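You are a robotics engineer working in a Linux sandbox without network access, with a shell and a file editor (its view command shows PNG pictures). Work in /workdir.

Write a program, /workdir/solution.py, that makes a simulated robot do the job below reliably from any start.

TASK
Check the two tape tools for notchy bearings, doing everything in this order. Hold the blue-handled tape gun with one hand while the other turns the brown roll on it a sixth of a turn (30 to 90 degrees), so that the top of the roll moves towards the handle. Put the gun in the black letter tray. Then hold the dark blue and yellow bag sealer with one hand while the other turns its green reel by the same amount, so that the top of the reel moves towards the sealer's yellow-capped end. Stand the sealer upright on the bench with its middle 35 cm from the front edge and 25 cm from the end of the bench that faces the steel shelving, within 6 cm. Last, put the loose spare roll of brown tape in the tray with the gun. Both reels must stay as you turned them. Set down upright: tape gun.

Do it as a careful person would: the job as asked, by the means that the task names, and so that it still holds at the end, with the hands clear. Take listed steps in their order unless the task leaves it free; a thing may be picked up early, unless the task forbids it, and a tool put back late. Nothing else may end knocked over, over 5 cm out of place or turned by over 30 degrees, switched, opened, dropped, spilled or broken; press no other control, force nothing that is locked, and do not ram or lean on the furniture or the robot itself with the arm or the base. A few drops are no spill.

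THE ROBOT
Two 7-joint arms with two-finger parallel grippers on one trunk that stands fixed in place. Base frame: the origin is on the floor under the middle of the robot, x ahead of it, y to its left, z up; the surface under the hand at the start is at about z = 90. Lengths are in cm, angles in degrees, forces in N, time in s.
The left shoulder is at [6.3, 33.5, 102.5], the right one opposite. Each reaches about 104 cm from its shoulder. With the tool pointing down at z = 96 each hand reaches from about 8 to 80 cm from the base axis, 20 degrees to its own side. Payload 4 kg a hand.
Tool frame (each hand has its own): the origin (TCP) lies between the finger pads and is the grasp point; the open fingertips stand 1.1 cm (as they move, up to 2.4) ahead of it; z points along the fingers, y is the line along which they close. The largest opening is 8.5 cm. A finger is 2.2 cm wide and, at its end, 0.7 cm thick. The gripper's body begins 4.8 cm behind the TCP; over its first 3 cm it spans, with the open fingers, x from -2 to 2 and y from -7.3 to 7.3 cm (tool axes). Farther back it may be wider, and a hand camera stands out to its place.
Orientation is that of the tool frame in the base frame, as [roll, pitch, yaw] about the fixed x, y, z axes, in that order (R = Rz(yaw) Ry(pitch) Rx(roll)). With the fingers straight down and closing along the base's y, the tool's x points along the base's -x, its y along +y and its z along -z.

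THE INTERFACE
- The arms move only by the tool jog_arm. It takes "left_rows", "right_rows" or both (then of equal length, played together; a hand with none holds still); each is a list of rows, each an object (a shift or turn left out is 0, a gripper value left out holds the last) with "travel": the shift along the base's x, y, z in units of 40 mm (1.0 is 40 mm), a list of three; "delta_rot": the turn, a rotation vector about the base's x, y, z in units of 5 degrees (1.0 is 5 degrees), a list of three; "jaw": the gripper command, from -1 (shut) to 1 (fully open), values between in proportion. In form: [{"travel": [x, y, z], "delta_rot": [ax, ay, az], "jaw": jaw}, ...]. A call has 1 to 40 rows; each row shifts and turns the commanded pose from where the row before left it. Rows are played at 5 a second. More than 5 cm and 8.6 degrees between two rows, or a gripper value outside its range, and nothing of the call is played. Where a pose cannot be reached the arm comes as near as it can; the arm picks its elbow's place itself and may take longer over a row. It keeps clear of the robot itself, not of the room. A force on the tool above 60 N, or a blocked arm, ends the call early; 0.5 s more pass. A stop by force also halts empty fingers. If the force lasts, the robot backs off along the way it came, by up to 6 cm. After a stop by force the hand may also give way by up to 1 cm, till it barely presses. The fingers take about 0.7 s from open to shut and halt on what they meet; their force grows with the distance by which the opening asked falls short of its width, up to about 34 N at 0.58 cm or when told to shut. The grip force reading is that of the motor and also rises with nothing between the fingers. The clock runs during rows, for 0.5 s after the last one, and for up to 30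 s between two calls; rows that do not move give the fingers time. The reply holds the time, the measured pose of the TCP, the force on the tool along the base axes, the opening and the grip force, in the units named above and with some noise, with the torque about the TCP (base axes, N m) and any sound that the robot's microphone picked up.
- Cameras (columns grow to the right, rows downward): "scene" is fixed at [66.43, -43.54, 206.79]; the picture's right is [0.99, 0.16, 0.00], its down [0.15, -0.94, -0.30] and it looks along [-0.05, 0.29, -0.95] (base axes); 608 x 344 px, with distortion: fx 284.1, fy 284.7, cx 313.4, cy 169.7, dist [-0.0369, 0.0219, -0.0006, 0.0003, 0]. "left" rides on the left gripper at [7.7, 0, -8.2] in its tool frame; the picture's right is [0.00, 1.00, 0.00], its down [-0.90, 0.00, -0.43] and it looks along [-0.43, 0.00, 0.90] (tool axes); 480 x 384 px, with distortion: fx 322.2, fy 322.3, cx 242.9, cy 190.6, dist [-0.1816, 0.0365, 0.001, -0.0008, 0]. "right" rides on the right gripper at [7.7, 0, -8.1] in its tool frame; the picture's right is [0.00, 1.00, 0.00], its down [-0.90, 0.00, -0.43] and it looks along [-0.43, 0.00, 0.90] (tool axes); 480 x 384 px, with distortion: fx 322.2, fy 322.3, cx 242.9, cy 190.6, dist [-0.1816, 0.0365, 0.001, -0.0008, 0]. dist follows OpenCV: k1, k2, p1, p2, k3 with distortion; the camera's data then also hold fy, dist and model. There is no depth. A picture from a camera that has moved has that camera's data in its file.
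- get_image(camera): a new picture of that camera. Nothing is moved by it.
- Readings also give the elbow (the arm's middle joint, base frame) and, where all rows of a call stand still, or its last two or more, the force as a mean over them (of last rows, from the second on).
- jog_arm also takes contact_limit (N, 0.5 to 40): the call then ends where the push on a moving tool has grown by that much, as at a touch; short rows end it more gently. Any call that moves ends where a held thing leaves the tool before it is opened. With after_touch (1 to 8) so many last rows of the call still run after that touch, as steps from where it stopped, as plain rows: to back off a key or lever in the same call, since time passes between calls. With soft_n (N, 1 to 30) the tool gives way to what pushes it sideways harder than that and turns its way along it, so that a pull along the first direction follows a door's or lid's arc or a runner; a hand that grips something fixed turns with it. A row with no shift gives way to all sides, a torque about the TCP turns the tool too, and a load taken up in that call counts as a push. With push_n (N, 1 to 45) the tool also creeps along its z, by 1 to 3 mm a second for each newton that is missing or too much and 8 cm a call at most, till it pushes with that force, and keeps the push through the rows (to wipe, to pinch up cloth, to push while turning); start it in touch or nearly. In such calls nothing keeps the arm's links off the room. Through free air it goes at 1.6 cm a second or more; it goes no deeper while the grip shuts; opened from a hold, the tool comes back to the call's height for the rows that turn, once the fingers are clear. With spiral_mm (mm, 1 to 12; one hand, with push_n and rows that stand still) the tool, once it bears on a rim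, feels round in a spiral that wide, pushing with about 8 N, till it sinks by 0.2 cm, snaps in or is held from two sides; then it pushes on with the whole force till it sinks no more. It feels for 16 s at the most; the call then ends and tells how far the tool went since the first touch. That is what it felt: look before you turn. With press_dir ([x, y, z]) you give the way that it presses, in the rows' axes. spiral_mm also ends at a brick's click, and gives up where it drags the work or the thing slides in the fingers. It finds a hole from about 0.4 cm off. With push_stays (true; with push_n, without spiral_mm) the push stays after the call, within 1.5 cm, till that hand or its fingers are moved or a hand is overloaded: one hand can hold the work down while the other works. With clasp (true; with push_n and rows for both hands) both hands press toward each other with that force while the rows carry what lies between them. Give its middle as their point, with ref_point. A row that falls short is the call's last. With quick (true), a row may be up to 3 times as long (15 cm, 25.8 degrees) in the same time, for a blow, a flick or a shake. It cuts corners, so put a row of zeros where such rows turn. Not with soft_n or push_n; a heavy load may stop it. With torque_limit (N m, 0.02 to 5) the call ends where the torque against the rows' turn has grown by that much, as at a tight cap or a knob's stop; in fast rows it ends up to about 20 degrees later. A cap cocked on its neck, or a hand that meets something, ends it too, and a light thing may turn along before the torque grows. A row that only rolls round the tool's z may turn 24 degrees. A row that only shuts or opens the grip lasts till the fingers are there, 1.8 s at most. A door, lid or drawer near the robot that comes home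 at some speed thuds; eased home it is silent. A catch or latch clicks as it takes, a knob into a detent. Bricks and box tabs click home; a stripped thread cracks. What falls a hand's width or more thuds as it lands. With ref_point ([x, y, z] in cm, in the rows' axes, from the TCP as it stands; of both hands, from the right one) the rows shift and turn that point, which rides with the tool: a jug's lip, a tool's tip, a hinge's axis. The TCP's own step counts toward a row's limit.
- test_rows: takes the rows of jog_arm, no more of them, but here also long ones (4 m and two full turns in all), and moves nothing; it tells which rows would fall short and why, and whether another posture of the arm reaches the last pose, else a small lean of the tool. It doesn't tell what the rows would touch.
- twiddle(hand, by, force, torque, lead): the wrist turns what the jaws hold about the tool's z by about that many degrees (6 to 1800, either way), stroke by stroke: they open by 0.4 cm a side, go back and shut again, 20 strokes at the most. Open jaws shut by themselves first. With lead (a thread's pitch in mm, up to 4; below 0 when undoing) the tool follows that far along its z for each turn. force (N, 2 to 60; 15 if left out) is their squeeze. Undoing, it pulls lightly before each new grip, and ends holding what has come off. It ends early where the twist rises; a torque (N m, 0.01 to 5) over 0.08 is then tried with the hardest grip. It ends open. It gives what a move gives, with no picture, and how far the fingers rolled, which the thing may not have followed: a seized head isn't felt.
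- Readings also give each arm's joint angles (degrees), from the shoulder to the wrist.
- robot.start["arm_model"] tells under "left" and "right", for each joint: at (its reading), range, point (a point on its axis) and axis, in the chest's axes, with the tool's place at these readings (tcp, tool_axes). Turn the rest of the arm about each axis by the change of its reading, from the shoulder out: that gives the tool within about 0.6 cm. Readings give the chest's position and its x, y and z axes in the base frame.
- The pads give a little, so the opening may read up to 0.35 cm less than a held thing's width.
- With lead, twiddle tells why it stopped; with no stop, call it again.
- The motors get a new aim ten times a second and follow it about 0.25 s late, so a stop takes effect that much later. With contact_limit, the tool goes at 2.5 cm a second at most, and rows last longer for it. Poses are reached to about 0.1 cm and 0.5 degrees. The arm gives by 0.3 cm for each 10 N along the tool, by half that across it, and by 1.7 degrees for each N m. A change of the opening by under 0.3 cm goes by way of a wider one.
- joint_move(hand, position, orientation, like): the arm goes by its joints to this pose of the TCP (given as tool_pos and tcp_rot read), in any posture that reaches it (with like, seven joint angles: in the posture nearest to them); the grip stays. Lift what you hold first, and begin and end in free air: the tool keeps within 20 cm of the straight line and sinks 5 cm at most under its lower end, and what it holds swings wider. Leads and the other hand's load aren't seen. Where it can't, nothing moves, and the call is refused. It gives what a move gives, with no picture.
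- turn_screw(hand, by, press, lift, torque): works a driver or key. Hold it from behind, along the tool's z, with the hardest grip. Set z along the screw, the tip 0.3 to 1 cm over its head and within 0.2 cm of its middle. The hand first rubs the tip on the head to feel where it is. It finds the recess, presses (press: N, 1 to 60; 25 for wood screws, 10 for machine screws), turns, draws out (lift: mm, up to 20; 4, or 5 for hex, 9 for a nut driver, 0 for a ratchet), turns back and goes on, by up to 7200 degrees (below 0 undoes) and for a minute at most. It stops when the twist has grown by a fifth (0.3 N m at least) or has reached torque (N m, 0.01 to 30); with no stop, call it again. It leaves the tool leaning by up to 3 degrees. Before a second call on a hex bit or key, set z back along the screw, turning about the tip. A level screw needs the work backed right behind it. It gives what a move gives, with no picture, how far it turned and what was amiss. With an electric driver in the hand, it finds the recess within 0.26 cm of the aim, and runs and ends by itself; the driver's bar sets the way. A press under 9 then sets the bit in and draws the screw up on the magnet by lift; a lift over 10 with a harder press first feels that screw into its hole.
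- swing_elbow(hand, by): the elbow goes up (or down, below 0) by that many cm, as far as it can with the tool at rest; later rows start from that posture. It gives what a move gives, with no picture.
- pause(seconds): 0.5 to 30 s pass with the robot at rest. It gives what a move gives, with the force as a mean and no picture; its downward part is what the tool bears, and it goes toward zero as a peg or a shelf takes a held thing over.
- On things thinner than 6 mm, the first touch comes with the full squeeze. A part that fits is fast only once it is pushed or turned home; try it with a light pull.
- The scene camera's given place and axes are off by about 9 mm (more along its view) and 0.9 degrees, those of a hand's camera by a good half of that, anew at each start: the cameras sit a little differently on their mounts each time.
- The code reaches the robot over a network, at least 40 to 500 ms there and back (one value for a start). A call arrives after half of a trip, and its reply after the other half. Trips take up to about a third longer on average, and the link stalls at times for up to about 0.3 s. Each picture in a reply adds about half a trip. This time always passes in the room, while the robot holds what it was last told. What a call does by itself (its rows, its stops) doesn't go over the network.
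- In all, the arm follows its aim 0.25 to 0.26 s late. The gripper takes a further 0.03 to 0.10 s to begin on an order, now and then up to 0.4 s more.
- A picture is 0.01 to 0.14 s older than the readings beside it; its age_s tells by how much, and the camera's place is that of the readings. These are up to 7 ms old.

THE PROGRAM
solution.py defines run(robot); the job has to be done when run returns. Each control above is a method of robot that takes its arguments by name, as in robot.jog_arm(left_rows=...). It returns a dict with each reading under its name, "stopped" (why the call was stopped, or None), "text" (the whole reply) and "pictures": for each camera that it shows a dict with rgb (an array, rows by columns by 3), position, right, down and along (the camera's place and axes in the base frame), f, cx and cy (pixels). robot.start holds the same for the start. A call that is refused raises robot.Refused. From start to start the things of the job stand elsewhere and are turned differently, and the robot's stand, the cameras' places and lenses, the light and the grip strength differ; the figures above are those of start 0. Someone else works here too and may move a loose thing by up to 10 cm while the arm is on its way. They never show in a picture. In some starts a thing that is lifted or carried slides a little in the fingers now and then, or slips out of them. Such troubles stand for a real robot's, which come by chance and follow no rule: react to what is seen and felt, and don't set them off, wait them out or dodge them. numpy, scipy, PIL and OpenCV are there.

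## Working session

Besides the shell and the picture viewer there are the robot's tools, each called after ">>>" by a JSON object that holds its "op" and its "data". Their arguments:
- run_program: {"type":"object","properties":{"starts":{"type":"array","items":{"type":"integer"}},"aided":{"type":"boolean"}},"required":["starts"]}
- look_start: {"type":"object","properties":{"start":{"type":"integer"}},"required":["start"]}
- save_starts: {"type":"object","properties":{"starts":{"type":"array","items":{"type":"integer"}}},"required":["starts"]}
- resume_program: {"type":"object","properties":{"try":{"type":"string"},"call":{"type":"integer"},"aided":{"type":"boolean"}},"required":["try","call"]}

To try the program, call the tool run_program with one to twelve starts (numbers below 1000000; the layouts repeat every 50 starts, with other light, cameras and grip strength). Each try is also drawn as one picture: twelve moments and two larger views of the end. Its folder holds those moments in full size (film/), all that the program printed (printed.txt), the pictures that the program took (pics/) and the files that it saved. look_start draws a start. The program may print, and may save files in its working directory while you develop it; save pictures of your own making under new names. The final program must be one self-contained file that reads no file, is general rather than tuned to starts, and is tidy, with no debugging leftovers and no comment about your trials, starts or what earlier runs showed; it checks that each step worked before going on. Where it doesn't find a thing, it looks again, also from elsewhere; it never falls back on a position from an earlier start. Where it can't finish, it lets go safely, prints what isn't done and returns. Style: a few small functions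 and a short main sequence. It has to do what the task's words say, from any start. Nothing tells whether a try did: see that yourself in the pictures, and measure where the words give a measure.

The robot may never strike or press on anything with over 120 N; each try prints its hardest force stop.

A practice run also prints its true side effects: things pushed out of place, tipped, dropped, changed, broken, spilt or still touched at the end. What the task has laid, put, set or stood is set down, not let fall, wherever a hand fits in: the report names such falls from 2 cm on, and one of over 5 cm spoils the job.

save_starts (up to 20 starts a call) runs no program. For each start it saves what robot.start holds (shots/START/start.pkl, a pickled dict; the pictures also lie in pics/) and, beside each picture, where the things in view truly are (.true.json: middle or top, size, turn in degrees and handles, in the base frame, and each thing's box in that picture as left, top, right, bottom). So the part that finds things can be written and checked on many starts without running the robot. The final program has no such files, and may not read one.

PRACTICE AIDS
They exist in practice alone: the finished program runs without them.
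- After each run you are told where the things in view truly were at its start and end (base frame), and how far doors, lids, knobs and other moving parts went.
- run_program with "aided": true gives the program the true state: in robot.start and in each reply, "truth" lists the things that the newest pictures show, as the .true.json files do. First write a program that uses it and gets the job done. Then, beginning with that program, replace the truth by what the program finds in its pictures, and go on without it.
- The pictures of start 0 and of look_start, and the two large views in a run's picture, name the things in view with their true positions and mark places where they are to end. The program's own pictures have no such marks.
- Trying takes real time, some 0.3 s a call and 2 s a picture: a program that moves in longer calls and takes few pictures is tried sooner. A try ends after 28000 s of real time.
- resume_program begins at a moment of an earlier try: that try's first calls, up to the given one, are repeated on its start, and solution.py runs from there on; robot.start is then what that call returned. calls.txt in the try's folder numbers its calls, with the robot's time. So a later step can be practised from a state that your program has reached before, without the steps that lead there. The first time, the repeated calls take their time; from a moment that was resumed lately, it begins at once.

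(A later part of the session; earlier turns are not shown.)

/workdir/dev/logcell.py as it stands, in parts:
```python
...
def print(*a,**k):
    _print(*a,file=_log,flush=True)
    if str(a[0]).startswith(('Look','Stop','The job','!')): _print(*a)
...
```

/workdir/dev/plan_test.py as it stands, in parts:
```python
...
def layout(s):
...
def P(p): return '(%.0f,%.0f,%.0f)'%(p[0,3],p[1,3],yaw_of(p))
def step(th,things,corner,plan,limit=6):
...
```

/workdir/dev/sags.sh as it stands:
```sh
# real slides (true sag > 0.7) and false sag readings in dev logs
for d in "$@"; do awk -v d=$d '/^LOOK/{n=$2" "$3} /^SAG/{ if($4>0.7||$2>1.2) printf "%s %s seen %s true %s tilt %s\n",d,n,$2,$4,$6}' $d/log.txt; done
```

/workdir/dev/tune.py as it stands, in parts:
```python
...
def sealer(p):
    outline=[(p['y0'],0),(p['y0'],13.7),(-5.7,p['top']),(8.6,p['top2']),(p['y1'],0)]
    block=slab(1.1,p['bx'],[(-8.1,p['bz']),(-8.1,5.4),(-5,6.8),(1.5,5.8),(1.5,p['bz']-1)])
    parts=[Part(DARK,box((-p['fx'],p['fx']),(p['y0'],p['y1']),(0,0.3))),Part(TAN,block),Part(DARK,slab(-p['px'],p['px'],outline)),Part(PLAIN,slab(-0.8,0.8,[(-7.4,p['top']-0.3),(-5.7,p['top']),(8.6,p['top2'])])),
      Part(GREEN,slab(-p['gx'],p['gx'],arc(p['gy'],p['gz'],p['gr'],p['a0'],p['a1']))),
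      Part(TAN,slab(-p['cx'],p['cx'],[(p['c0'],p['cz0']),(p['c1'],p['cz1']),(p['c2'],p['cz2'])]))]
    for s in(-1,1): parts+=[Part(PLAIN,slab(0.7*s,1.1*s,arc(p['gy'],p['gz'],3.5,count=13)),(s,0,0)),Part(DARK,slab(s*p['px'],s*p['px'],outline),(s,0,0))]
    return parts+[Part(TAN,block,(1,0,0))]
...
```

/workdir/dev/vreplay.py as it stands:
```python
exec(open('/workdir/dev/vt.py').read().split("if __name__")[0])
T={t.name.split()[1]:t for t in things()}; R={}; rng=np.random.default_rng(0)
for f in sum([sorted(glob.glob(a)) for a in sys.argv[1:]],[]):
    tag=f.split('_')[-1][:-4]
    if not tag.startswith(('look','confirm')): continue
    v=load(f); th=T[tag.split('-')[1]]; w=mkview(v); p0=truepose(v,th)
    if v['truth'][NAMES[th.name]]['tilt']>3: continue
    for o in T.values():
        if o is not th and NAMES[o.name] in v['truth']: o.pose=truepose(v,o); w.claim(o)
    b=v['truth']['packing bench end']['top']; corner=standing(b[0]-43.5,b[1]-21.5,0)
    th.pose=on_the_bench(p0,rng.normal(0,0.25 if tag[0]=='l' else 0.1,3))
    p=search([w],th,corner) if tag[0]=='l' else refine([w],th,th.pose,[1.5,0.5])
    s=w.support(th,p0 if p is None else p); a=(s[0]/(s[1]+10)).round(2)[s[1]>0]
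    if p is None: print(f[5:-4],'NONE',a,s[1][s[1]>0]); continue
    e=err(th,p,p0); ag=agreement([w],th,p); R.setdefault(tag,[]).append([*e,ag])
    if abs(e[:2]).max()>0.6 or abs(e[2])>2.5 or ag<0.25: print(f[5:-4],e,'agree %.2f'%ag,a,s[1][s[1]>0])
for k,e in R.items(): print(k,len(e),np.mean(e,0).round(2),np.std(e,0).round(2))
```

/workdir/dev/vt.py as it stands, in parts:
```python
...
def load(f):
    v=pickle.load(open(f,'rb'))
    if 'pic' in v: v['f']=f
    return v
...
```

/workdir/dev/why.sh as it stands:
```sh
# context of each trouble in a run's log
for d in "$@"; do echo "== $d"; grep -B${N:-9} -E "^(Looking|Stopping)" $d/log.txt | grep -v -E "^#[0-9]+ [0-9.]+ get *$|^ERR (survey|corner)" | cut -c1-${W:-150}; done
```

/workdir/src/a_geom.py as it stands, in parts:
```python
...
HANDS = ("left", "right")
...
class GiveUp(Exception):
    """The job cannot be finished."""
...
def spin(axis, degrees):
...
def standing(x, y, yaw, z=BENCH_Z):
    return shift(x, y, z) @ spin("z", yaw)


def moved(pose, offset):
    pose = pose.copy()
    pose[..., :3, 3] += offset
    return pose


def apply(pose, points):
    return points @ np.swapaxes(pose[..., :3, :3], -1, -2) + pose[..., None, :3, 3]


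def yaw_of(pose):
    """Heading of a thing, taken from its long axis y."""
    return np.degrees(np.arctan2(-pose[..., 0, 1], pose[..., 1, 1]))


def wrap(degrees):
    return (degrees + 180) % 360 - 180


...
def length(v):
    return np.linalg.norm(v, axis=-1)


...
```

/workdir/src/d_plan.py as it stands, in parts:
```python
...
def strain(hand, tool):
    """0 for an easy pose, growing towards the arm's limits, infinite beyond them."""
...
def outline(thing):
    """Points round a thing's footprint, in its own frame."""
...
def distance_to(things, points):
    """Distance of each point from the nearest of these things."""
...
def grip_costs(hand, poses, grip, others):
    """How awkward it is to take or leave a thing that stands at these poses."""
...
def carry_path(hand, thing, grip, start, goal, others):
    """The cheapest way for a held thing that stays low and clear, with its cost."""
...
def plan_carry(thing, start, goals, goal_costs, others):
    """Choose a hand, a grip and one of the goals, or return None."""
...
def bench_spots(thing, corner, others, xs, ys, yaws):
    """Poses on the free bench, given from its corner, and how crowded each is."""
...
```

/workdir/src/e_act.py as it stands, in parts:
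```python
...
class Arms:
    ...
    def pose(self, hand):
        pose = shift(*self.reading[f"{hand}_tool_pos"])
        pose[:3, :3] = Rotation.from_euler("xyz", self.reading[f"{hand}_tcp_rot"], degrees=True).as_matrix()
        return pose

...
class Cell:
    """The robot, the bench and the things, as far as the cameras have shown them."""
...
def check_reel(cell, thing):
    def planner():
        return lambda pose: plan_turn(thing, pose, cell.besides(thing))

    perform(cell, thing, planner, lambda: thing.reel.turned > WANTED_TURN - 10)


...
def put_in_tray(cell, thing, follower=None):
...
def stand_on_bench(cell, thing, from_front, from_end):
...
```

```bash
cd /workdir
export OMP_NUM_THREADS=1; grep -v -E " get *$|^ERR" runs/016_start64/log.txt | tail -9 | cut -c1-330; N=7 W=170 sh dev/why.sh runs/016_start63 runs/016_start71; sh dev/sags.sh runs/016*; grep -B7 "has been moved" runs/016_start61/log.txt | grep -E "ERR|>>|Look" | cut -c1-150
```

```text
#198 359.6 jog r [48.8, 28.8, 109.8] F [0.4, 0.0, -0.1] w 8.51  >>bag neck [50.1, 35.3, 97.7] y180.0 t0
#199 360.8 jog r [48.8, 28.7, 109.8] F [-0.7, -0.4, 0.3] w 6.04  >>bag neck [51.5, 39.7, 97.7] y179.0 t0
#201 362.4 jog r [48.8, 28.7, 109.8] F [0.4, 0.6, 0.8] w 7.52 
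#202 363.8 jog r [48.9, 28.7, 114.3] F [-0.5, 0.6, -0.1] w 7.52 
#203 365.1 jog r [48.8, 26.2, 117.4] F [-1.4, -0.6, -0.8] w 7.52 
Looking again, since the bag sealer has been moved.
#204 REFUSED joint_move was refused: it found no way there; nothing moved {'hand': 'left', 'position': [47.0, 23.0, 132.0], 'orientation': [180.0, -45.0, 0.0], 'like': [29.035253291969063, -11.139466671801124, -0.0, 82.39927038733046, 21.567466970162467, 69.0050791779255, -29.491847820085578]}
#205 REFUSED joint_move was refused: it found no way there; nothing moved {'hand': 'left', 'position': [47.0, 23.0, 132.0], 'orientation': [180.0, -45.0, 0.0], 'like': [29.035253291969063, -11.139466671801124, -0.0, 82.39927038733046, 21.567466970162467, 69.0050791779255, -29.491847820085578]}
Stopping, since joint_move was refused: it found no way there; nothing moved. Not done: stand the bag sealer in its place; put the spare roll in the tray.
== runs/016_start63
SAG 3.1 true 3.2 tilt 0
#228 356.6 pau r [64.1, -2.2, 114.6] F [-0.7, -0.3, -7.0] w 2.1 
#229 362.4 jog r [55.2, 16.2, 107.9] F [-0.2, -0.5, -7.3] w 2.1  >>bag neck [55.3, 16.2, 99.5] y155.0 t0
#230 364.6 jog r [55.3, 15.9, 106.0] F [0.2, -0.2, -3.7] w 2.1 STOP  the force on the tool changed by as much as was asked; the  >>bag neck [55.4, 16.0, 97.7] y155.0 t0
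#231 365.8 jog r [55.3, 16.0, 106.1] F [0.5, 0.5, 0.1] w 5.94 
#232 367.0 jog r [55.3, 16.1, 110.5] F [-0.6, 0.8, 0.1] w 5.94 
#233 368.1 jog r [54.2, 13.8, 113.6] F [0.8, 0.0, -0.4] w 5.94 
Looking again, since the bag sealer has slid down in the fingers.
--
SAG 3.3 true 3.5 tilt 0
#267 414.5 pau r [69.3, -11.0, 105.6] F [-0.6, 0.3, 4.6] w 2.08 
#268 415.7 jog r [68.8, -11.0, 107.2] F [-0.2, 0.2, -6.9] w 2.08  >>bag neck [68.5, -11.3, 99.3] y132.0 t1
#269 417.6 jog r [68.9, -10.9, 105.6] F [-0.4, -0.2, -3.5] w 2.08 STOP  the force on the tool changed by as much as was asked; the  >>bag neck [68.6, -11.2, 97.7] y132.0 
#270 419.0 jog r [68.9, -10.9, 105.6] F [-0.2, 0.6, 0.1] w 5.96 
#271 421.0 jog r [69.0, -10.9, 110.0] F [1.1, -1.2, 0.5] w 5.96 
#272 422.0 jog r [67.9, -11.8, 113.2] F [0.6, -0.6, 0.0] w 5.96 
Looking again, since the bag sealer has slid down in the fingers.
--
#334 513.4 jog l [69.5, -5.8, 96.5] F [-0.7, 0.3, -1.3] w 1.99  >>parcel t [70.4, -1.5, 95.0] y31.0 t1
SAG -0.3 true 0.0 tilt 1
#336 514.8 pau l [69.5, -5.8, 96.5] F [0.1, 0.7, -1.9] w 1.99 
#337 517.2 jog l [75.2, 0.1, 101.5] F [-0.3, -0.1, -0.3] w 0.0 STOP  the held thing left the tool; the commanded pose is now the >>parcel t [73.7, 0.9, 92.4] y24.0 t0
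#338 518.4 jog l [75.1, -0.0, 106.0] F [0.3, -1.1, -0.5] w 0.0 
#339 519.4 jog l [73.2, 0.9, 109.1] F [-0.2, -0.4, -0.3] w 0.0 
Looking again, since the left hand did not arrive: stopped in row 7 (left hand): the held thing left the tool; the commanded pose is now the measured one.
== runs/016_start71
SAG 2.7 true 2.4 tilt 0
#223 397.9 pau l [77.3, 33.7, 104.5] F [-0.8, -1.3, -3.4] w 2.11 
#224 399.0 jog l [77.4, 33.7, 107.3] F [-1.1, 0.1, -6.7] w 2.11  >>bag neck [76.9, 32.9, 100.5] y146.0 t0
#225 401.9 jog l [77.5, 33.8, 104.5] F [-0.4, -1.2, -5.7] w 2.11 STOP  the force on the tool changed by as much as was asked; the  >>bag neck [77.0, 33.0, 97.7] y146.0 t0
#226 403.2 jog l [77.4, 33.8, 104.5] F [0.2, 1.0, 0.4] w 5.94 
#227 404.6 jog l [77.5, 33.8, 109.0] F [0.1, 0.9, -0.8] w 5.94 
#228 405.9 jog l [72.4, 33.2, 111.9] F [-0.4, -0.9, -1.3] w 5.94 
Looking again, since the bag sealer has slid down in the fingers.
runs/016_start60 bag sealer seen 0.5 true 1.3 tilt 2
runs/016_start60 bag sealer seen 0.3 true 1.2 tilt 2
runs/016_start60 bag sealer seen 0.3 true 1.4 tilt 3
runs/016_start60 bag sealer seen 0.5 true 1.3 tilt 3
runs/016_start60 bag sealer seen 0.3 true 1.2 tilt 2
runs/016_start60 bag sealer seen 0.3 true 1.2 tilt 3
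runs/016_start62 bag sealer seen 1.3 true -0.1 tilt 0
runs/016_start62 bag sealer seen 1.3 true -0.1 tilt 0
runs/016_start63 bag sealer seen 2.9 true 3.0 tilt 0
runs/016_start63 bag sealer seen 3.1 true 3.2 tilt 0
runs/016_start63 bag sealer seen 3.1 true 3.2 tilt 0
runs/016_start63 bag sealer seen 0.7 true 0.8 tilt 1
runs/016_start63 bag sealer seen 0.5 true 0.8 tilt 1
runs/016_start63 bag sealer seen 3.3 true 3.5 tilt 0
runs/016_start66 bag sealer seen 1.3 true 0.1 tilt 0
runs/016_start69 tape gun seen 1.7 true 0.0 tilt 0
runs/016_start69 spare roll seen -0.7 true 1.0 tilt 8
runs/016_start71 tape gun seen 1.1 true 0.9 tilt 0
runs/016_start71 tape gun seen 1.1 true 0.8 tilt 0
runs/016_start71 bag sealer seen 2.7 true 2.4 tilt 0
ERR confirm-sealer bag sealer [-0.3, 0.2, 0.0, -0.0]
Looking again, since the bag sealer has been moved.
ERR confirm-sealer bag sealer [-0.3, 0.1, 0.0, -0.0]
Looking again, since the bag sealer has been moved.
ERR look-sealer bag sealer [-0.2, 0.1, 0.0, -0.2]
#194 334.5 jog l [61.6, 12.4, 109.6] F [-0.4, -0.8, 0.1] w 8.48  >>bag neck [56.8, 14.0, 97.7] y-178.0 t0
Looking again, since the bag sealer has been moved.
```

```bash
cd /workdir && cat dev/plan_test.py | head -70
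```

```text
import json,sys,time
exec(''.join(open(f'/workdir/src/{n}.py').read() for n in ['a_geom','b_models','d_plan']))
NAMES={'tape gun':'tape gun','bag sealer':'bag neck sealer','spare roll':'parcel tape roll','letter tray':'returns card tray'}
def layout(s):
    T={}
    for c in ['scene','left','right']:
        for t in json.load(open(f'/workdir/shots/{s}/pics/000_{c}.true.json'))['things']: T.setdefault(t['name'],t)
    things=[tape_gun(),bag_sealer(),spare_roll(),letter_tray()]
    for th in things:
        t=T[NAMES[th.name]]; th.pose=standing(t['centre'][0],t['centre'][1],t['yaw'])
    b=T['packing bench end']['top']
    return things,standing(b[0]-43.5,b[1]-21.5,0)
def P(p): return '(%.0f,%.0f,%.0f)'%(p[0,3],p[1,3],yaw_of(p))
def step(th,things,corner,plan,limit=6):
    others=[t for t in things if t is not th]; p=plan(th.pose); s=''
    if p is None or p.cost>limit+3:
        r=plan_relay(th,corner,others,plan)
        if r is not None and (p is None or plan(r.goal).cost+2<p.cost):
            th.pose=r.goal; s='relay%s%s%s h%.0f '%(r.hand[0],'' if r.grip.lifts else 'H',P(th.pose),0); p=plan(th.pose)
    if p is None: return s+'FAIL'
    s+='%s%s%.1f'%(p.hand[0],'' if p.grip.lifts else 'H',p.cost)
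    if isinstance(p,Carry): th.pose=p.goal; s+=P(th.pose)+'h%.0f'%(0)
    return s
def sim(s,things,corner):
    gun,sealer,roll,tray=things; O=lambda th:[t for t in things if t is not th]; out=[]; t0=time.time()
    out.append(step(gun,things,corner,lambda p:plan_turn(gun,p,O(gun)),3))
    sp,c=tray_spots(gun,tray,[sealer,roll],range(0,360,10)); c=c+cost_to_follow(gun,sp,roll,tray); sp,c=sp[np.isfinite(c)],c[np.isfinite(c)]
    out.append(step(gun,things,corner,lambda p:plan_carry(gun,p,sp,c,O(gun)),14))
    out.append(step(sealer,things,corner,lambda p:plan_turn(sealer,p,O(sealer)),3))
    sp,c=bench_spots(sealer,corner,O(sealer),[35],[25],range(0,360,15))
    out.append(step(sealer,things,corner,lambda p:plan_carry(sealer,p,sp,c,O(sealer)),13))
    sp,c=tray_spots(roll,tray,[gun,sealer],range(0,360,30))
    out.append(step(roll,things,corner,lambda p:plan_carry(roll,p,sp,c,O(roll)),13))
    print(s,' | '.join(out),'%.0fs'%(time.time()-t0),flush=True)
if __name__=='__main__':
    for s in eval(sys.argv[1]): sim(s,*layout(s))
```

```bash
cd /workdir && export OMP_NUM_THREADS=1; python dev/vreplay.py 'runs/016*/v*.pkl' | cut -c1-140; cat > /tmp/p67.py <<'E'
exec(open('/workdir/dev/plan_test.py').read().split("if __name__")[0])
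things,corner=layout(17); gun,sealer,roll,tray=things
gun.pose=standing(88.2,3.5,-71,90.4); sealer.pose=standing(70.7,36,-180); O=[gun,roll,tray]
sp,c=bench_spots(sealer,corner,O,[35],[25],range(0,360,15)); plan=lambda p:plan_carry(sealer,p,sp,c,O)
for h in HANDS: print(h,grip_costs(h,sealer.pose,sealer.grips[0],O).round(1))
spots, costs = bench_spots(sealer, corner, O, range(10, 36, 5), range(20, 86, 5), range(0, 360, 20))
costs += length(spots[:, :3, 3] - sealer.pose[:3, 3]) / 30 + abs(wrap(yaw_of(spots) - yaw_of(sealer.pose))) / 180
for hand in HANDS: costs += (sealer.grips[0].cost + strain(hand, spots[:, None] @ sealer.grips[0].pose)).min(-1).clip(0, 6)
print(len(spots)); n=0
for r,k in enumerate(np.argsort(costs)):
    a=plan_carry(sealer,sealer.pose,spots[k:k+1],costs[k:k+1],O); b=plan(spots[k])
    if r<10 or (a and b): print(r,P(spots[k]),round(costs[k],1),a and round(a.cost,1),b and round(b.cost,1)); n+=bool(a and b)
    if n>4: break
E
time python /tmp/p67.py
```

```text
016_start60/v033_left_confirm-sealer [-0.03  0.03 -0.33] agree 0.24 [0.8  0.24 0.86] [ 4618.  1748. 11813.]
016_start61/v029_left_confirm-sealer [-0.15  0.18 -0.24] agree -0.82 [-0.82  0.96  0.89] [  639.  2823. 11961.]
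016_start61/v035_left_confirm-sealer [-0.12  0.2  -0.11] agree -0.89 [-0.89  0.95  0.89] [  473.  2795. 12194.]
016_start61/v050_left_look-sealer [-0.22  0.08 -0.06] agree 0.22 [0.85 0.85 0.22] [ 3114.  1623. 10574.]
look-gun 27 [ 0.01 -0.07  0.19  0.72] [0.11 0.16 0.44 0.08]
confirm-gun 54 [ 0.02 -0.09  0.2   0.75] [0.06 0.17 0.47 0.11]
look-sealer 40 [-0.05  0.01 -0.09  0.59] [0.1  0.18 0.35 0.15]
confirm-sealer 73 [-0.01  0.   -0.06  0.62] [0.08 0.17 0.35 0.29]
look-roll 14 [ 0.01 -0.08  0.    0.77] [0.11 0.14 0.   0.1 ]
confirm-roll 28 [ 0.03 -0.04  0.    0.81] [0.08 0.11 0.   0.1 ]
left [inf inf inf inf inf inf inf 1.5]
right [inf inf inf inf inf inf inf inf]
614
0 (55,0,160) 1.5 None 1.8
1 (50,-5,180) 1.5 None 2.0
2 (55,5,140) 1.6 8.4 1.6
3 (55,-5,180) 1.6 None 2.0
4 (55,-5,-160) 1.6 None 2.3
5 (55,5,160) 1.6 None 1.8
6 (55,-5,-140) 1.7 None 1.1
7 (50,-10,180) 1.7 None 1.5
8 (55,0,140) 1.7 8.8 1.6
9 (60,5,180) 1.8 None 2.7
22 (55,-5,140) 2.2 10.0 1.6
25 (55,0,-20) 2.3 10.8 1.6
26 (55,-5,40) 2.3 10.5 1.3
real	0m4.375s
user	0m4.322s
sys	0m0.038s
```

```bash
cd /workdir && export OMP_NUM_THREADS=1; grep -E "^ERR survey" runs/016_start67/log.txt | tail -4; python - <<'E'
import pickle
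st=pickle.load(open('/workdir/shots/0/start.pkl','rb')); print([j['range'] for j in st['arm_model']['left']['joints']] if 'joints' in st['arm_model']['left'] else st['arm_model']['left'].keys())
E
cat > dev/plan_mc.py <<'E'
exec(open('/workdir/dev/plan_test.py').read().split("def step(")[0])
exec(open('/workdir/src/e_act.py').read())
class Fake:
    def __init__(s,n,rng):
        s.things,s.corner=layout(n); s.gun,s.sealer,s.roll,s.tray=s.things; s.log=[]; s.rng=rng; s.last=None
        s.victim=rng and s.things[rng.choice([0,1,1,1,2])]; s.skip=rng and rng.integers(2)*(s.victim is not s.roll); s.high=[]
    besides=Cell.besides
    def survey(s): pass
def attempt(cell,th,plan):
    if th is cell.victim:
        cell.skip-=1
        if cell.skip<0:
            cell.victim=None
            for _ in range(50):
                a=cell.rng.uniform(0,6.28); p=moved(th.pose,cell.rng.uniform(5,10)*np.array([np.cos(a),np.sin(a),0]))@spin('z',cell.rng.uniform(-7,7)); pts=apply(p,outline(th)); loc=apply(np.linalg.inv(cell.corner),pts)
                if distance_to(cell.besides(th),pts).min()>1 and loc[:,:2].min()>1 and loc[:,0].max()<58: th.pose=p; cell.log.append('MOVED '+th.name[-6:]+P(p)); return
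    if isinstance(plan,Turn): th.reel.turned=60; cell.log.append('T%s%.0f'%(plan.hand[0],plan.cost))
    else:
        path=carry_path(plan.hand,th,plan.grip,th.pose,plan.goal,cell.besides(th))[0]; h=path[:,2,3].max()-90; th.pose=plan.goal
        cell.log.append('%s%s%.0f%sh%.0f'%(th.name.split()[1][0],plan.hand[0],plan.cost,P(plan.goal),h))
        if th is cell.sealer and h>3 or h>10: cell.high.append(h)
def print_(*a): pass
_p=print; fails=high=relays=n=0; t0=time.time()
for s in eval(sys.argv[1]):
    rng=np.random.default_rng(s) if s>=50 else None; cell=Fake(s%50,rng); print=print_; ok=True
    def survey(last=[None]):
        if last[0]==len(cell.log): raise GiveUp('stuck')
        last[0]=len(cell.log)
    cell.survey=survey
    try: check_reel(cell,cell.gun); put_in_tray(cell,cell.gun,cell.roll); check_reel(cell,cell.sealer); stand_on_bench(cell,cell.sealer,35,25); put_in_tray(cell,cell.roll)
    except GiveUp: ok=False
    print=_p; n+=1; fails+=not ok; high+=bool(cell.high); relays+=len(cell.log)-5-(s>=50)
    if not ok or '-v' in sys.argv or (cell.high and '-h' in sys.argv): print(s,'' if ok else 'FAIL',*cell.log,flush=True)
print('n',n,'fails',fails,'high',high,'relays',relays,'%.0fs'%(time.time()-t0))
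E
(timeout 560 python dev/plan_mc.py 'range(50,100)' -h > /tmp/a.txt &  timeout 560 python dev/plan_mc.py 'range(100,150)' > /tmp/b.txt; wait; cat /tmp/a.txt /tmp/b.txt)
```

```text
ERR survey letter tray [0.1, 0.3, 0.0, -0.6]
ERR survey bag sealer [-0.6, -0.0, 0.0, -0.4]
ERR survey tape gun [0.3, -0.2, 0.0, -0.8]
ERR survey spare roll [-0.0, 0.3, 0.0, 0.0]
dict_keys(['at', 'range', 'point', 'axis', 'slides', 'tcp', 'tool_axes'])
50  Tr1 gr7(84,1,-50)h9 Tl2 MOVED sealer(53,23,115) sr4(70,-30,120)h9 rl4(74,6,180)h9
51  Tr0 gr9(76,7,-27)h9 Tl1 MOVED sealer(49,29,139) sr4(70,-30,135)h9 rr8(82,-7,103)h9
52  Tr1 gr14(60,-20,-140)h2 gr9(90,-3,-80)h9 sl5(55,25,180)h2 Tl0 sr5(80,-30,120)h8 MOVED e roll(55,0,37) rr7(60,-10,40)h2 rl7(86,7,30)h9
53  Tr0 gr6(84,1,-50)h9 MOVED sealer(59,25,126) Tl1 sr5(70,-30,120)h9 rl4(74,6,90)h9
54  Tr1 gr11(88,-2,-46)h9 MOVED sealer(54,30,135) Tl1 sr4(75,-30,135)h9 rl8(86,13,84)h8
55  Tr2 gr10(86,-1,-49)h9 Tl2 sr4(75,-35,105)h9 MOVED e roll(65,-1,176) rl7(84,11,171)h9
56  Tr2 gr15(60,-25,-160)h1 gr9(92,-8,-80)h9 Tl0 MOVED sealer(60,23,175) sr6(80,-35,120)h9 rr9(82,2,-90)h8
57  gr5(55,-20,-160)h2 MOVED pe gun(54,-26,-162) Tl1 gr9(92,-8,-80)h9 Tl1 sr6(80,-35,120)h9 rl7(86,1,90)h9
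58  Tr1 gr12(65,-20,-100)h2 gl10(88,17,-136)h9 MOVED sealer(62,20,109) Tl0 sr4(80,-30,105)h8 rr9(60,-10,-100)h2 rl8(91,27,-86)h9
59  Tr1 gr11(55,-20,-160)h2 gl7(87,6,-110)h9 Tl1 MOVED sealer(65,26,173) sl7(60,20,140)h2 sr4(75,-30,135)h8 rr5(79,-2,120)h9
60  MOVED pe gun(54,-24,8) Tr0 gr6(80,-5,-58)h9 Tl0 sr5(70,-30,120)h9 rr4(70,-1,122)h9
61  Tr0 gr7(87,-7,-70)h9 MOVED sealer(68,31,-155) sl3(60,25,160)h2 Tl0 sr5(75,-35,135)h9 rl5(79,1,-120)h9
62  Tr1 gr9(81,7,-37)h9 Tl1 MOVED sealer(59,21,-173) sr5(70,-30,150)h9 rl11(55,15,80)h2 rr10(88,-0,23)h9
63  Tr2 gr14(65,-20,-100)h1 gl8(84,26,-47)h9 Tl0 MOVED sealer(58,21,156) sr4(75,-25,135)h8 rl8(85,16,53)h8
64  Tr0 gr7(72,11,-19)h9 sl2(50,30,180)h2 MOVED sealer(45,29,177) Tl0 sr5(70,-25,165)h9 rl6(80,3,91)h9
65  MOVED pe gun(53,-33,-41) Tr2 gr6(84,-4,-50)h9 Tl0 sr5(70,-35,150)h9 rl4(74,1,-150)h9
66  Tr0 gr13(86,2,-32)h8 sl2(50,10,180)h2 Tl0 sr4(75,-35,90)h8 MOVED e roll(59,-15,-66) rr10(65,-10,-60)h2 rr9(88,-10,-52)h9
67  Tr1 gr7(87,3,-70)h9 MOVED sealer(69,39,-176) Tl3 sl8(55,5,140)h8 sr2(75,-25,120)h2 rl5(79,11,-150)h9
68  Tr0 gr7(73,14,-15)h9 MOVED sealer(46,38,166) Tl0 sr5(70,-25,165)h8 rl6(81,6,155)h9
69  Tr3 MOVED pe gun(58,-29,44) gr12(55,-25,-160)h2 gl8(81,6,-145)h9 Tl2 sr4(75,-25,90)h8 rl9(50,15,60)h2 rl9(84,16,55)h8
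70  Tr0 gr6(82,-7,-70)h8 MOVED sealer(53,29,123) Tl1 sr4(70,-35,120)h9 rl5(74,1,-90)h9
71  Tr1 gr9(55,0,-20)h2 gr7(87,3,-70)h9 Tl6 sl7(55,5,140)h8 sr2(75,-25,120)h2 MOVED e roll(47,21,-169) rl5(79,11,150)h9
72  Tr0 gr11(89,-2,-39)h9 sl2(50,15,180)h2 Tl0 sr4(75,-30,105)h9 MOVED e roll(53,-12,67) rl7(87,12,121)h8
73  Tr0 gr7(87,3,-70)h9 sl4(55,35,160)h2 Tl0 sr6(75,-25,150)h9 MOVED e roll(53,14,-140) rl5(79,11,-120)h9
74  Tr0 MOVED pe gun(48,-25,5) gr9(77,-1,-17)h9 Tl2 sl7(60,20,120)h2 sr5(75,-35,120)h9 rr8(85,-14,143)h9
75  Tr2 gr8(77,6,-31)h9 MOVED sealer(57,27,-100) sl3(45,15,180)h2 Tl0 sr4(70,-30,150)h9 rr8(50,-15,20)h2 rl7(83,-4,89)h9
76  Tr0 gr7(87,-2,-70)h9 sl3(55,30,160)h2 MOVED sealer(63,29,163) Tl0 sl7(60,25,140)h2 sr5(75,-30,135)h9 rl5(79,6,-60)h9
77  gr5(55,-30,180)h2 MOVED pe gun(49,-32,178) Tl1 gl9(79,-1,-163)h9 Tl1 sr4(75,-35,120)h8 rr8(60,-5,-80)h2 rl7(87,6,-83)h9
78  gr5(60,-20,-160)h2 Tl2 gr7(87,-2,-70)h9 MOVED sealer(58,13,173) Tl0 sr5(75,-30,135)h9 rl5(79,6,120)h9
79  Tr3 MOVED pe gun(54,-22,-41) gr7(87,-7,-70)h9 sl2(50,25,180)h2 Tl0 sr5(75,-35,135)h9 rl5(79,1,90)h9
81  MOVED pe gun(57,-22,-38) Tr2 gr8(80,-3,-40)h9 Tl0 sr6(75,-35,105)h9 rr9(82,-13,-150)h9
82  Tr2 gr6(84,-4,-50)h9 Tl1 MOVED sealer(48,25,122) sr4(70,-35,120)h9 rr4(74,1,120)h9
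83  Tr1 gr10(60,-25,-120)h2 gr6(87,-2,-70)h9 MOVED sealer(72,34,-152) sl4(50,20,180)h2 Tl0 sr5(75,-30,135)h9 rl5(79,6,-120)h9
84  Tr1 gr9(86,7,-71)h9 Tl0 MOVED sealer(54,28,-177) sr5(75,-25,150)h9 rl4(78,14,-91)h9
85  Tr0 gr9(78,15,-29)h9 MOVED sealer(50,31,163) Tl0 sr5(75,-25,135)h8 rr7(60,-5,20)h2 rl7(85,7,11)h9
86  Tr3 gr12(60,-25,-160)h1 gl6(87,6,-110)h9 Tl1 sr4(75,-30,135)h8 MOVED e roll(55,9,22) rr5(79,-2,30)h9
87  Tr5 gr22(75,-25,-20)h1 gr10(84,14,-44)h9 Tl1 MOVED sealer(64,-1,-175) sr5(80,-35,120)h9 rl7(88,4,-124)h9
88  Tr1 gr9(74,6,-17)h9 MOVED sealer(50,16,91) sl3(50,25,140)h2 Tl1 sr4(70,-35,135)h8 rr9(83,-6,-177)h9
89  Tr2 gr10(69,6,-23)h9 Tl0 sr4(70,-35,135)h9 MOVED e roll(53,-11,160) rl5(77,-2,147)h9
90  Tr0 gr7(74,17,-30)h9 MOVED sealer(46,23,155) Tl1 sr3(70,-30,150)h8 rl5(80,8,-160)h9
91  Tr2 gr6(87,-7,-70)h8 MOVED sealer(67,19,-105) sl3(50,20,180)h2 Tl0 sr4(75,-35,135)h8 rl6(79,1,180)h9
92  Tr0 gr7(87,3,-70)h9 Tl1 MOVED sealer(54,29,131) sr4(75,-25,135)h8 rl4(79,11,-150)h9
93  Tr1 gr12(55,-15,-160)h2 gl7(80,7,-151)h9 sl5(55,5,140)h8 Tl1 sr2(75,-25,120)h2 MOVED e roll(57,17,100) rl8(85,18,109)h9
94  MOVED pe gun(54,-38,38) Tr1 gr14(55,-35,-160)h2 gl9(82,-3,-147)h9 Tl2 sr4(75,-35,105)h8 rl9(87,6,83)h9
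95  Tr2 gr12(55,-10,-160)h1 gl7(89,4,-120)h9 sl7(60,5,180)h8 MOVED sealer(62,-4,179) Tl1 sr3(75,-30,120)h2 rr5(79,-2,90)h9
96  Tr2 gr9(81,8,-39)h9 Tl0 sr4(75,-30,105)h9 MOVED e roll(56,-9,4) rl8(86,-3,-39)h9
98  Tr1 gr6(87,3,-70)h8 sl4(55,30,160)h2 MOVED sealer(58,26,157) Tl0 sr5(75,-25,150)h8 rl4(79,11,-30)h9
99  gr4(60,-15,-160)h2 Tl1 gl9(86,10,-132)h9 Tl1 sl6(55,-5,180)h8 sr2(80,-30,120)h2 MOVED e roll(59,17,15) rl9(65,5,20)h2 rl9(89,20,38)h9
n 50 fails 0 high 48 relays 51 290s
111 FAIL Tr0 gr7(87,-7,-70)h9 MOVED sealer(81,33,-160)
112 FAIL MOVED pe gun(48,-26,19) Tr1 gr12(55,-20,-100)h2 gl9(82,3,-147)h9 Tl1 sl5(50,-15,-140)h8 sr1(70,-30,-120)h2
147 FAIL Tr6 MOVED pe gun(78,-34,42)
n 50 fails 3 high 45 relays 42 250s
```

```bash
cd /workdir; ls; wc -l src/*.py; cat src/a_geom.py src/b_models.py
```

```text
dev
pics
runs
shots
solution.py
src
src_old
start0
   87 src/a_geom.py
  131 src/b_models.py
  244 src/d2_vision.py
  358 src/d_plan.py
  380 src/e_act.py
 1200 total
"""Turn the reels of a tape gun and a bag sealer, then put both tools and a spare roll away.

Poses are 4 x 4 matrices in centimetres; most helpers take stacks of them.
"""
from copy import deepcopy
from dataclasses import dataclass, replace
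from itertools import product

import cv2
import numpy as np
from scipy.optimize import least_squares, minimize
from scipy.spatial.transform import Rotation

BENCH_Z = 90.0
HANDS = ("left", "right")
SIDE = {"left": 1, "right": -1}


class Trouble(Exception):
    """A step went wrong in a way that a fresh look and another try may cure."""


class GiveUp(Exception):
    """The job cannot be finished."""


# ---------------------------------------------------------------- geometry

def shift(x=0.0, y=0.0, z=0.0):
    offset = np.stack(np.broadcast_arrays(x, y, z), -1)
    pose = np.tile(np.eye(4), offset.shape[:-1] + (1, 1))
    pose[..., :3, 3] = offset
    return pose


def spin(axis, degrees):
    angle = np.radians(degrees)
    i, j = {"x": (1, 2), "y": (2, 0), "z": (0, 1)}[axis]
    pose = np.tile(np.eye(4), np.shape(angle) + (1, 1))
    pose[..., i, i] = pose[..., j, j] = np.cos(angle)
    pose[..., j, i], pose[..., i, j] = np.sin(angle), -np.sin(angle)
    return pose


def standing(x, y, yaw, z=BENCH_Z):
    return shift(x, y, z) @ spin("z", yaw)


def moved(pose, offset):
    pose = pose.copy()
    pose[..., :3, 3] += offset
    return pose


def apply(pose, points):
    return points @ np.swapaxes(pose[..., :3, :3], -1, -2) + pose[..., None, :3, 3]


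def yaw_of(pose):
    """Heading of a thing, taken from its long axis y."""
    return np.degrees(np.arctan2(-pose[..., 0, 1], pose[..., 1, 1]))


def wrap(degrees):
    return (degrees + 180) % 360 - 180


def dot(a, b):
    return (a * b).sum(-1)


def length(v):
    return np.linalg.norm(v, axis=-1)


def rotation_between(a, b):
    return Rotation.from_matrix(b[:3, :3] @ a[:3, :3].T).as_rotvec(degrees=True)


def grid(*axes):
    return np.array(list(product(*axes)), float).T


UP = np.array([0.0, 0.0, 1.0])
DOWN = spin("z", 90) @ spin("x", 180)  # fingers down, closing along x, camera on the +y side


# ---------------------------------------------------------------- the things

PLAIN, TAN, BLUE, GREEN, DARK = range(5)


@dataclass
class Part:
    """A convex piece of a thing as it looks. Later parts cover earlier ones."""
    colour: int
    corners: np.ndarray
    facing: tuple = (0, 0, 0)  # it is drawn only for an eye on this side of it


@dataclass
class Grip:
    """Tool poses, in a thing's frame, that hold it by one of its parts."""
    pose: np.ndarray
    cost: np.ndarray
    width: float          # between the pads
    opening: float        # of the fingers on the way in and out
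    lifts: bool = True    # or only slides the thing over the bench

    def __getitem__(self, index):
        return replace(self, pose=self.pose[index], cost=self.cost[index])


@dataclass
class Reel:
    y: float
    z: float
    radius: float
    max_lean: int         # sideways, of a finger on its rim
    push: float           # that keeps the finger from slipping
    turned: float = 0.0


@dataclass(eq=False)
class Thing:
    """A thing's shape in its own frame (origin under its middle) and where it was last seen."""
    name: str
    blocks: list          # upright rounded boxes round it: x, y, half x, half y, corner radius, top
    parts: list
    mark: tuple           # the colour by which it is first spotted, and the middle of that patch
    grips: tuple = ()
    weight: float = 0.0
    reel: Reel = None
    pose: np.ndarray = None

    def distrust(self, grip):
        """Make a grip that led to trouble less likely to be chosen again."""
        for grips in self.grips:
            grips.cost += 1.5 * (grips.pose == grip.pose).all((1, 2))


def slab(x0, x1, profile):
    """The corners of a (y, z) profile drawn out along x."""
    return np.array([(x, y, z) for x in (x0, x1) for y, z in profile], float)


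def box(xs, ys, zs):
    return grid(xs, ys, zs).T


def arc(a, b, radius, first=0, last=360, count=25):
    angles = np.radians(np.linspace(first, last, count))
    return np.c_[a + radius * np.cos(angles), b + radius * np.sin(angles)]


def tape_gun():
    """The roll is at +y and the handle, which slopes by 14 degrees, at -y."""
    tilt, y, z = np.array([(12, 1.2, 7.4), (22, 1.5, 7.1), (35, 1.9, 6.75), (50, 1.9, 6.6)]).T
    camera_away = np.where(tilt < 30, 180, 0)  # an upright hand has no room for it over the roll
    head = shift(-0.4, y, z) @ spin("x", tilt) @ spin("z", camera_away) @ DOWN
    head = Grip(head, abs(tilt - 40) / 25, width=5.65, opening=8.5)
    tilt, lean = grid((0, 12, 25, 35, 45, 55), (-40, -30, -15, 0, 15, 30, 40))
    camera_away = np.where(tilt < 20, 180, 0)
    handle = (shift(-0.3, -3.1, 4.1) @ spin("x", 14) @ shift(y=-0.6 * (tilt == 0)) @ spin("y", lean)
              @ spin("x", tilt - 14) @ spin("z", camera_away) @ DOWN @ shift(z=-0.5))
    handle = Grip(handle, 1 + abs(tilt - 30) / 25 + abs(lean) / 15, width=2.95, opening=6.0, lifts=False)
    body = slab(-2.8, 2.3, [(4.3, 11.1), (1.5, 3.5), (0.6, 9.5), (2.8, 11.4), (4.3, 4)])
    strip = [(x, y, z + 0.22 * y) for y in (-10.25, -0.7) for x, z in arc(-0.4, 5.35, 1.43, 27, 153, 7)]
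    side_plate = [(0.5, 3.4), (1.5, 9.9), (8.5, 14), (11.4, 9.8), (8.5, 2.8), (7, 1), (5, 0.9)]
    parts = [Part(BLUE, np.array(strip)), Part(PLAIN, body),
             Part(TAN, slab(-2.8, 2.1, arc(8.45, 10.5, 4.1))), Part(PLAIN, body, (0, -1, -0.5)),
             Part(PLAIN, slab(-2.8, -3.2, side_plate), (-1, 0, 0)),
             Part(PLAIN, slab(2.3, 2.5, arc(8.45, 10.5, 3.8)), (1, 0, 0))]
    return Thing("tape gun", [(0, 6, 3.3, 6.5, 0.5, 15.1), (0, -6, 1.7, 5.7, 0.5, 6.5)], parts, (BLUE, (0, -5.4, 4.7)),
                 grips=(head, handle), weight=4.2, reel=Reel(8.3, 10.2, 4.1, max_lean=30, push=11.5))


def bag_sealer():
    """The reel is at +y and the yellow cap at -y."""
    tilt, way = grid((-10, 10, 25, 40), (0, 180))
    plates = shift(0, -1.0, 11.8 + np.maximum(tilt - 10, 0) / 50) @ spin("z", way) @ spin("x", tilt) @ DOWN
    side = [(-11.2, 0), (-11.2, 13.7), (-5.7, 14.8), (8.6, 13.0), (8.4, 0)]
    block = slab(1.1, 2.1, [(-8.1, 2.3), (-8.1, 5.4), (-5, 6.8), (1.5, 5.8), (1.5, 1.3)])
    parts = [Part(DARK, box((-3.8, 3.8), (-11.2, 8.4), (0, 0.3))), Part(TAN, block), Part(DARK, slab(-1, 1, side)),
             Part(PLAIN, slab(-0.8, 0.8, [(-7.4, 14.5), (-5.7, 14.8), (8.6, 13.0)])),
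             Part(GREEN, slab(-0.6, 0.6, arc(9.1, 9.8, 3.85, -15, 156))),
             Part(TAN, slab(-0.9, 0.9, [(-11.4, 13.8), (-8.3, 15.1), (-7.7, 13.9)]))]
    for x in (-1, 1):
        parts += [Part(PLAIN, slab(0.7 * x, 1.1 * x, arc(9.1, 9.8, 3.5, count=13)), (x, 0, 0)),
                  Part(DARK, slab(x, x, side), (x, 0, 0))]
    parts += [Part(TAN, block, (1, 0, 0))]
    return Thing("bag sealer", [(0, 0.85, 1.8, 12.25, 0.3, 15.4), (0, -1.4, 3.85, 10, 0.3, 7.0)], parts, (GREEN, (0, 10.5, 12.5)),
                 grips=(Grip(plates, abs(tilt - 10) / 25, width=2.1, opening=6.0),),
                 weight=7.2, reel=Reel(9.05, 9.5, 4.0, max_lean=15, push=6))


def spare_roll():
    """It is held by its wall, with one finger in the core."""
    tilt, way, around = grid((10, 25, 40), (0, 180), range(0, 360, 30))
    wall = spin("z", around) @ shift(4.55, 0, 3.6) @ spin("z", way) @ spin("x", tilt) @ DOWN @ shift(z=-0.4)
    parts = [Part(TAN, np.array([(x, y, z) for r in (3.9, 5.35) for x, y in arc(0, 0, r, a, a + 24, 3)
                                 for z in (0.2, 4.9)])) for a in range(0, 360, 24)]
    return Thing("spare roll", [(0, 0, 5.4, 5.4, 5.4, 4.8)], parts, (TAN, (0, 0, 3.5)),
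                 grips=(Grip(wall, abs(tilt - 10) / 15, width=1.9, opening=4.2),), weight=1.5)


def letter_tray():
    """Its open end is at -y; both ends count as walls to keep clear of."""
    walls = [(x, 0, 0.4, 17.25, 0, 6.5) for x in (-12.4, 12.4)]
    walls += [(0, y, 12.75, 0.4, 0, 6.5) for y in (-16.9, 16.9)]
    parts = [Part(DARK, box((-12.3, 12.3), (-16.8, 17), (0, 0.4))), Part(DARK, box((-12.3, 12.3), (16.7, 17), (0, 6.5)))]
    parts += [Part(DARK, box((12 * x, 12.3 * x), (-16.8, 17), (0, 6.7))) for x in (-1, 1)]
    return Thing("letter tray", walls, parts, (DARK, (0, 0, 2.5)))


TRAY_FLOOR = np.array([12.0, 16.5, 0.4])  # half sizes and height of the floor inside
```

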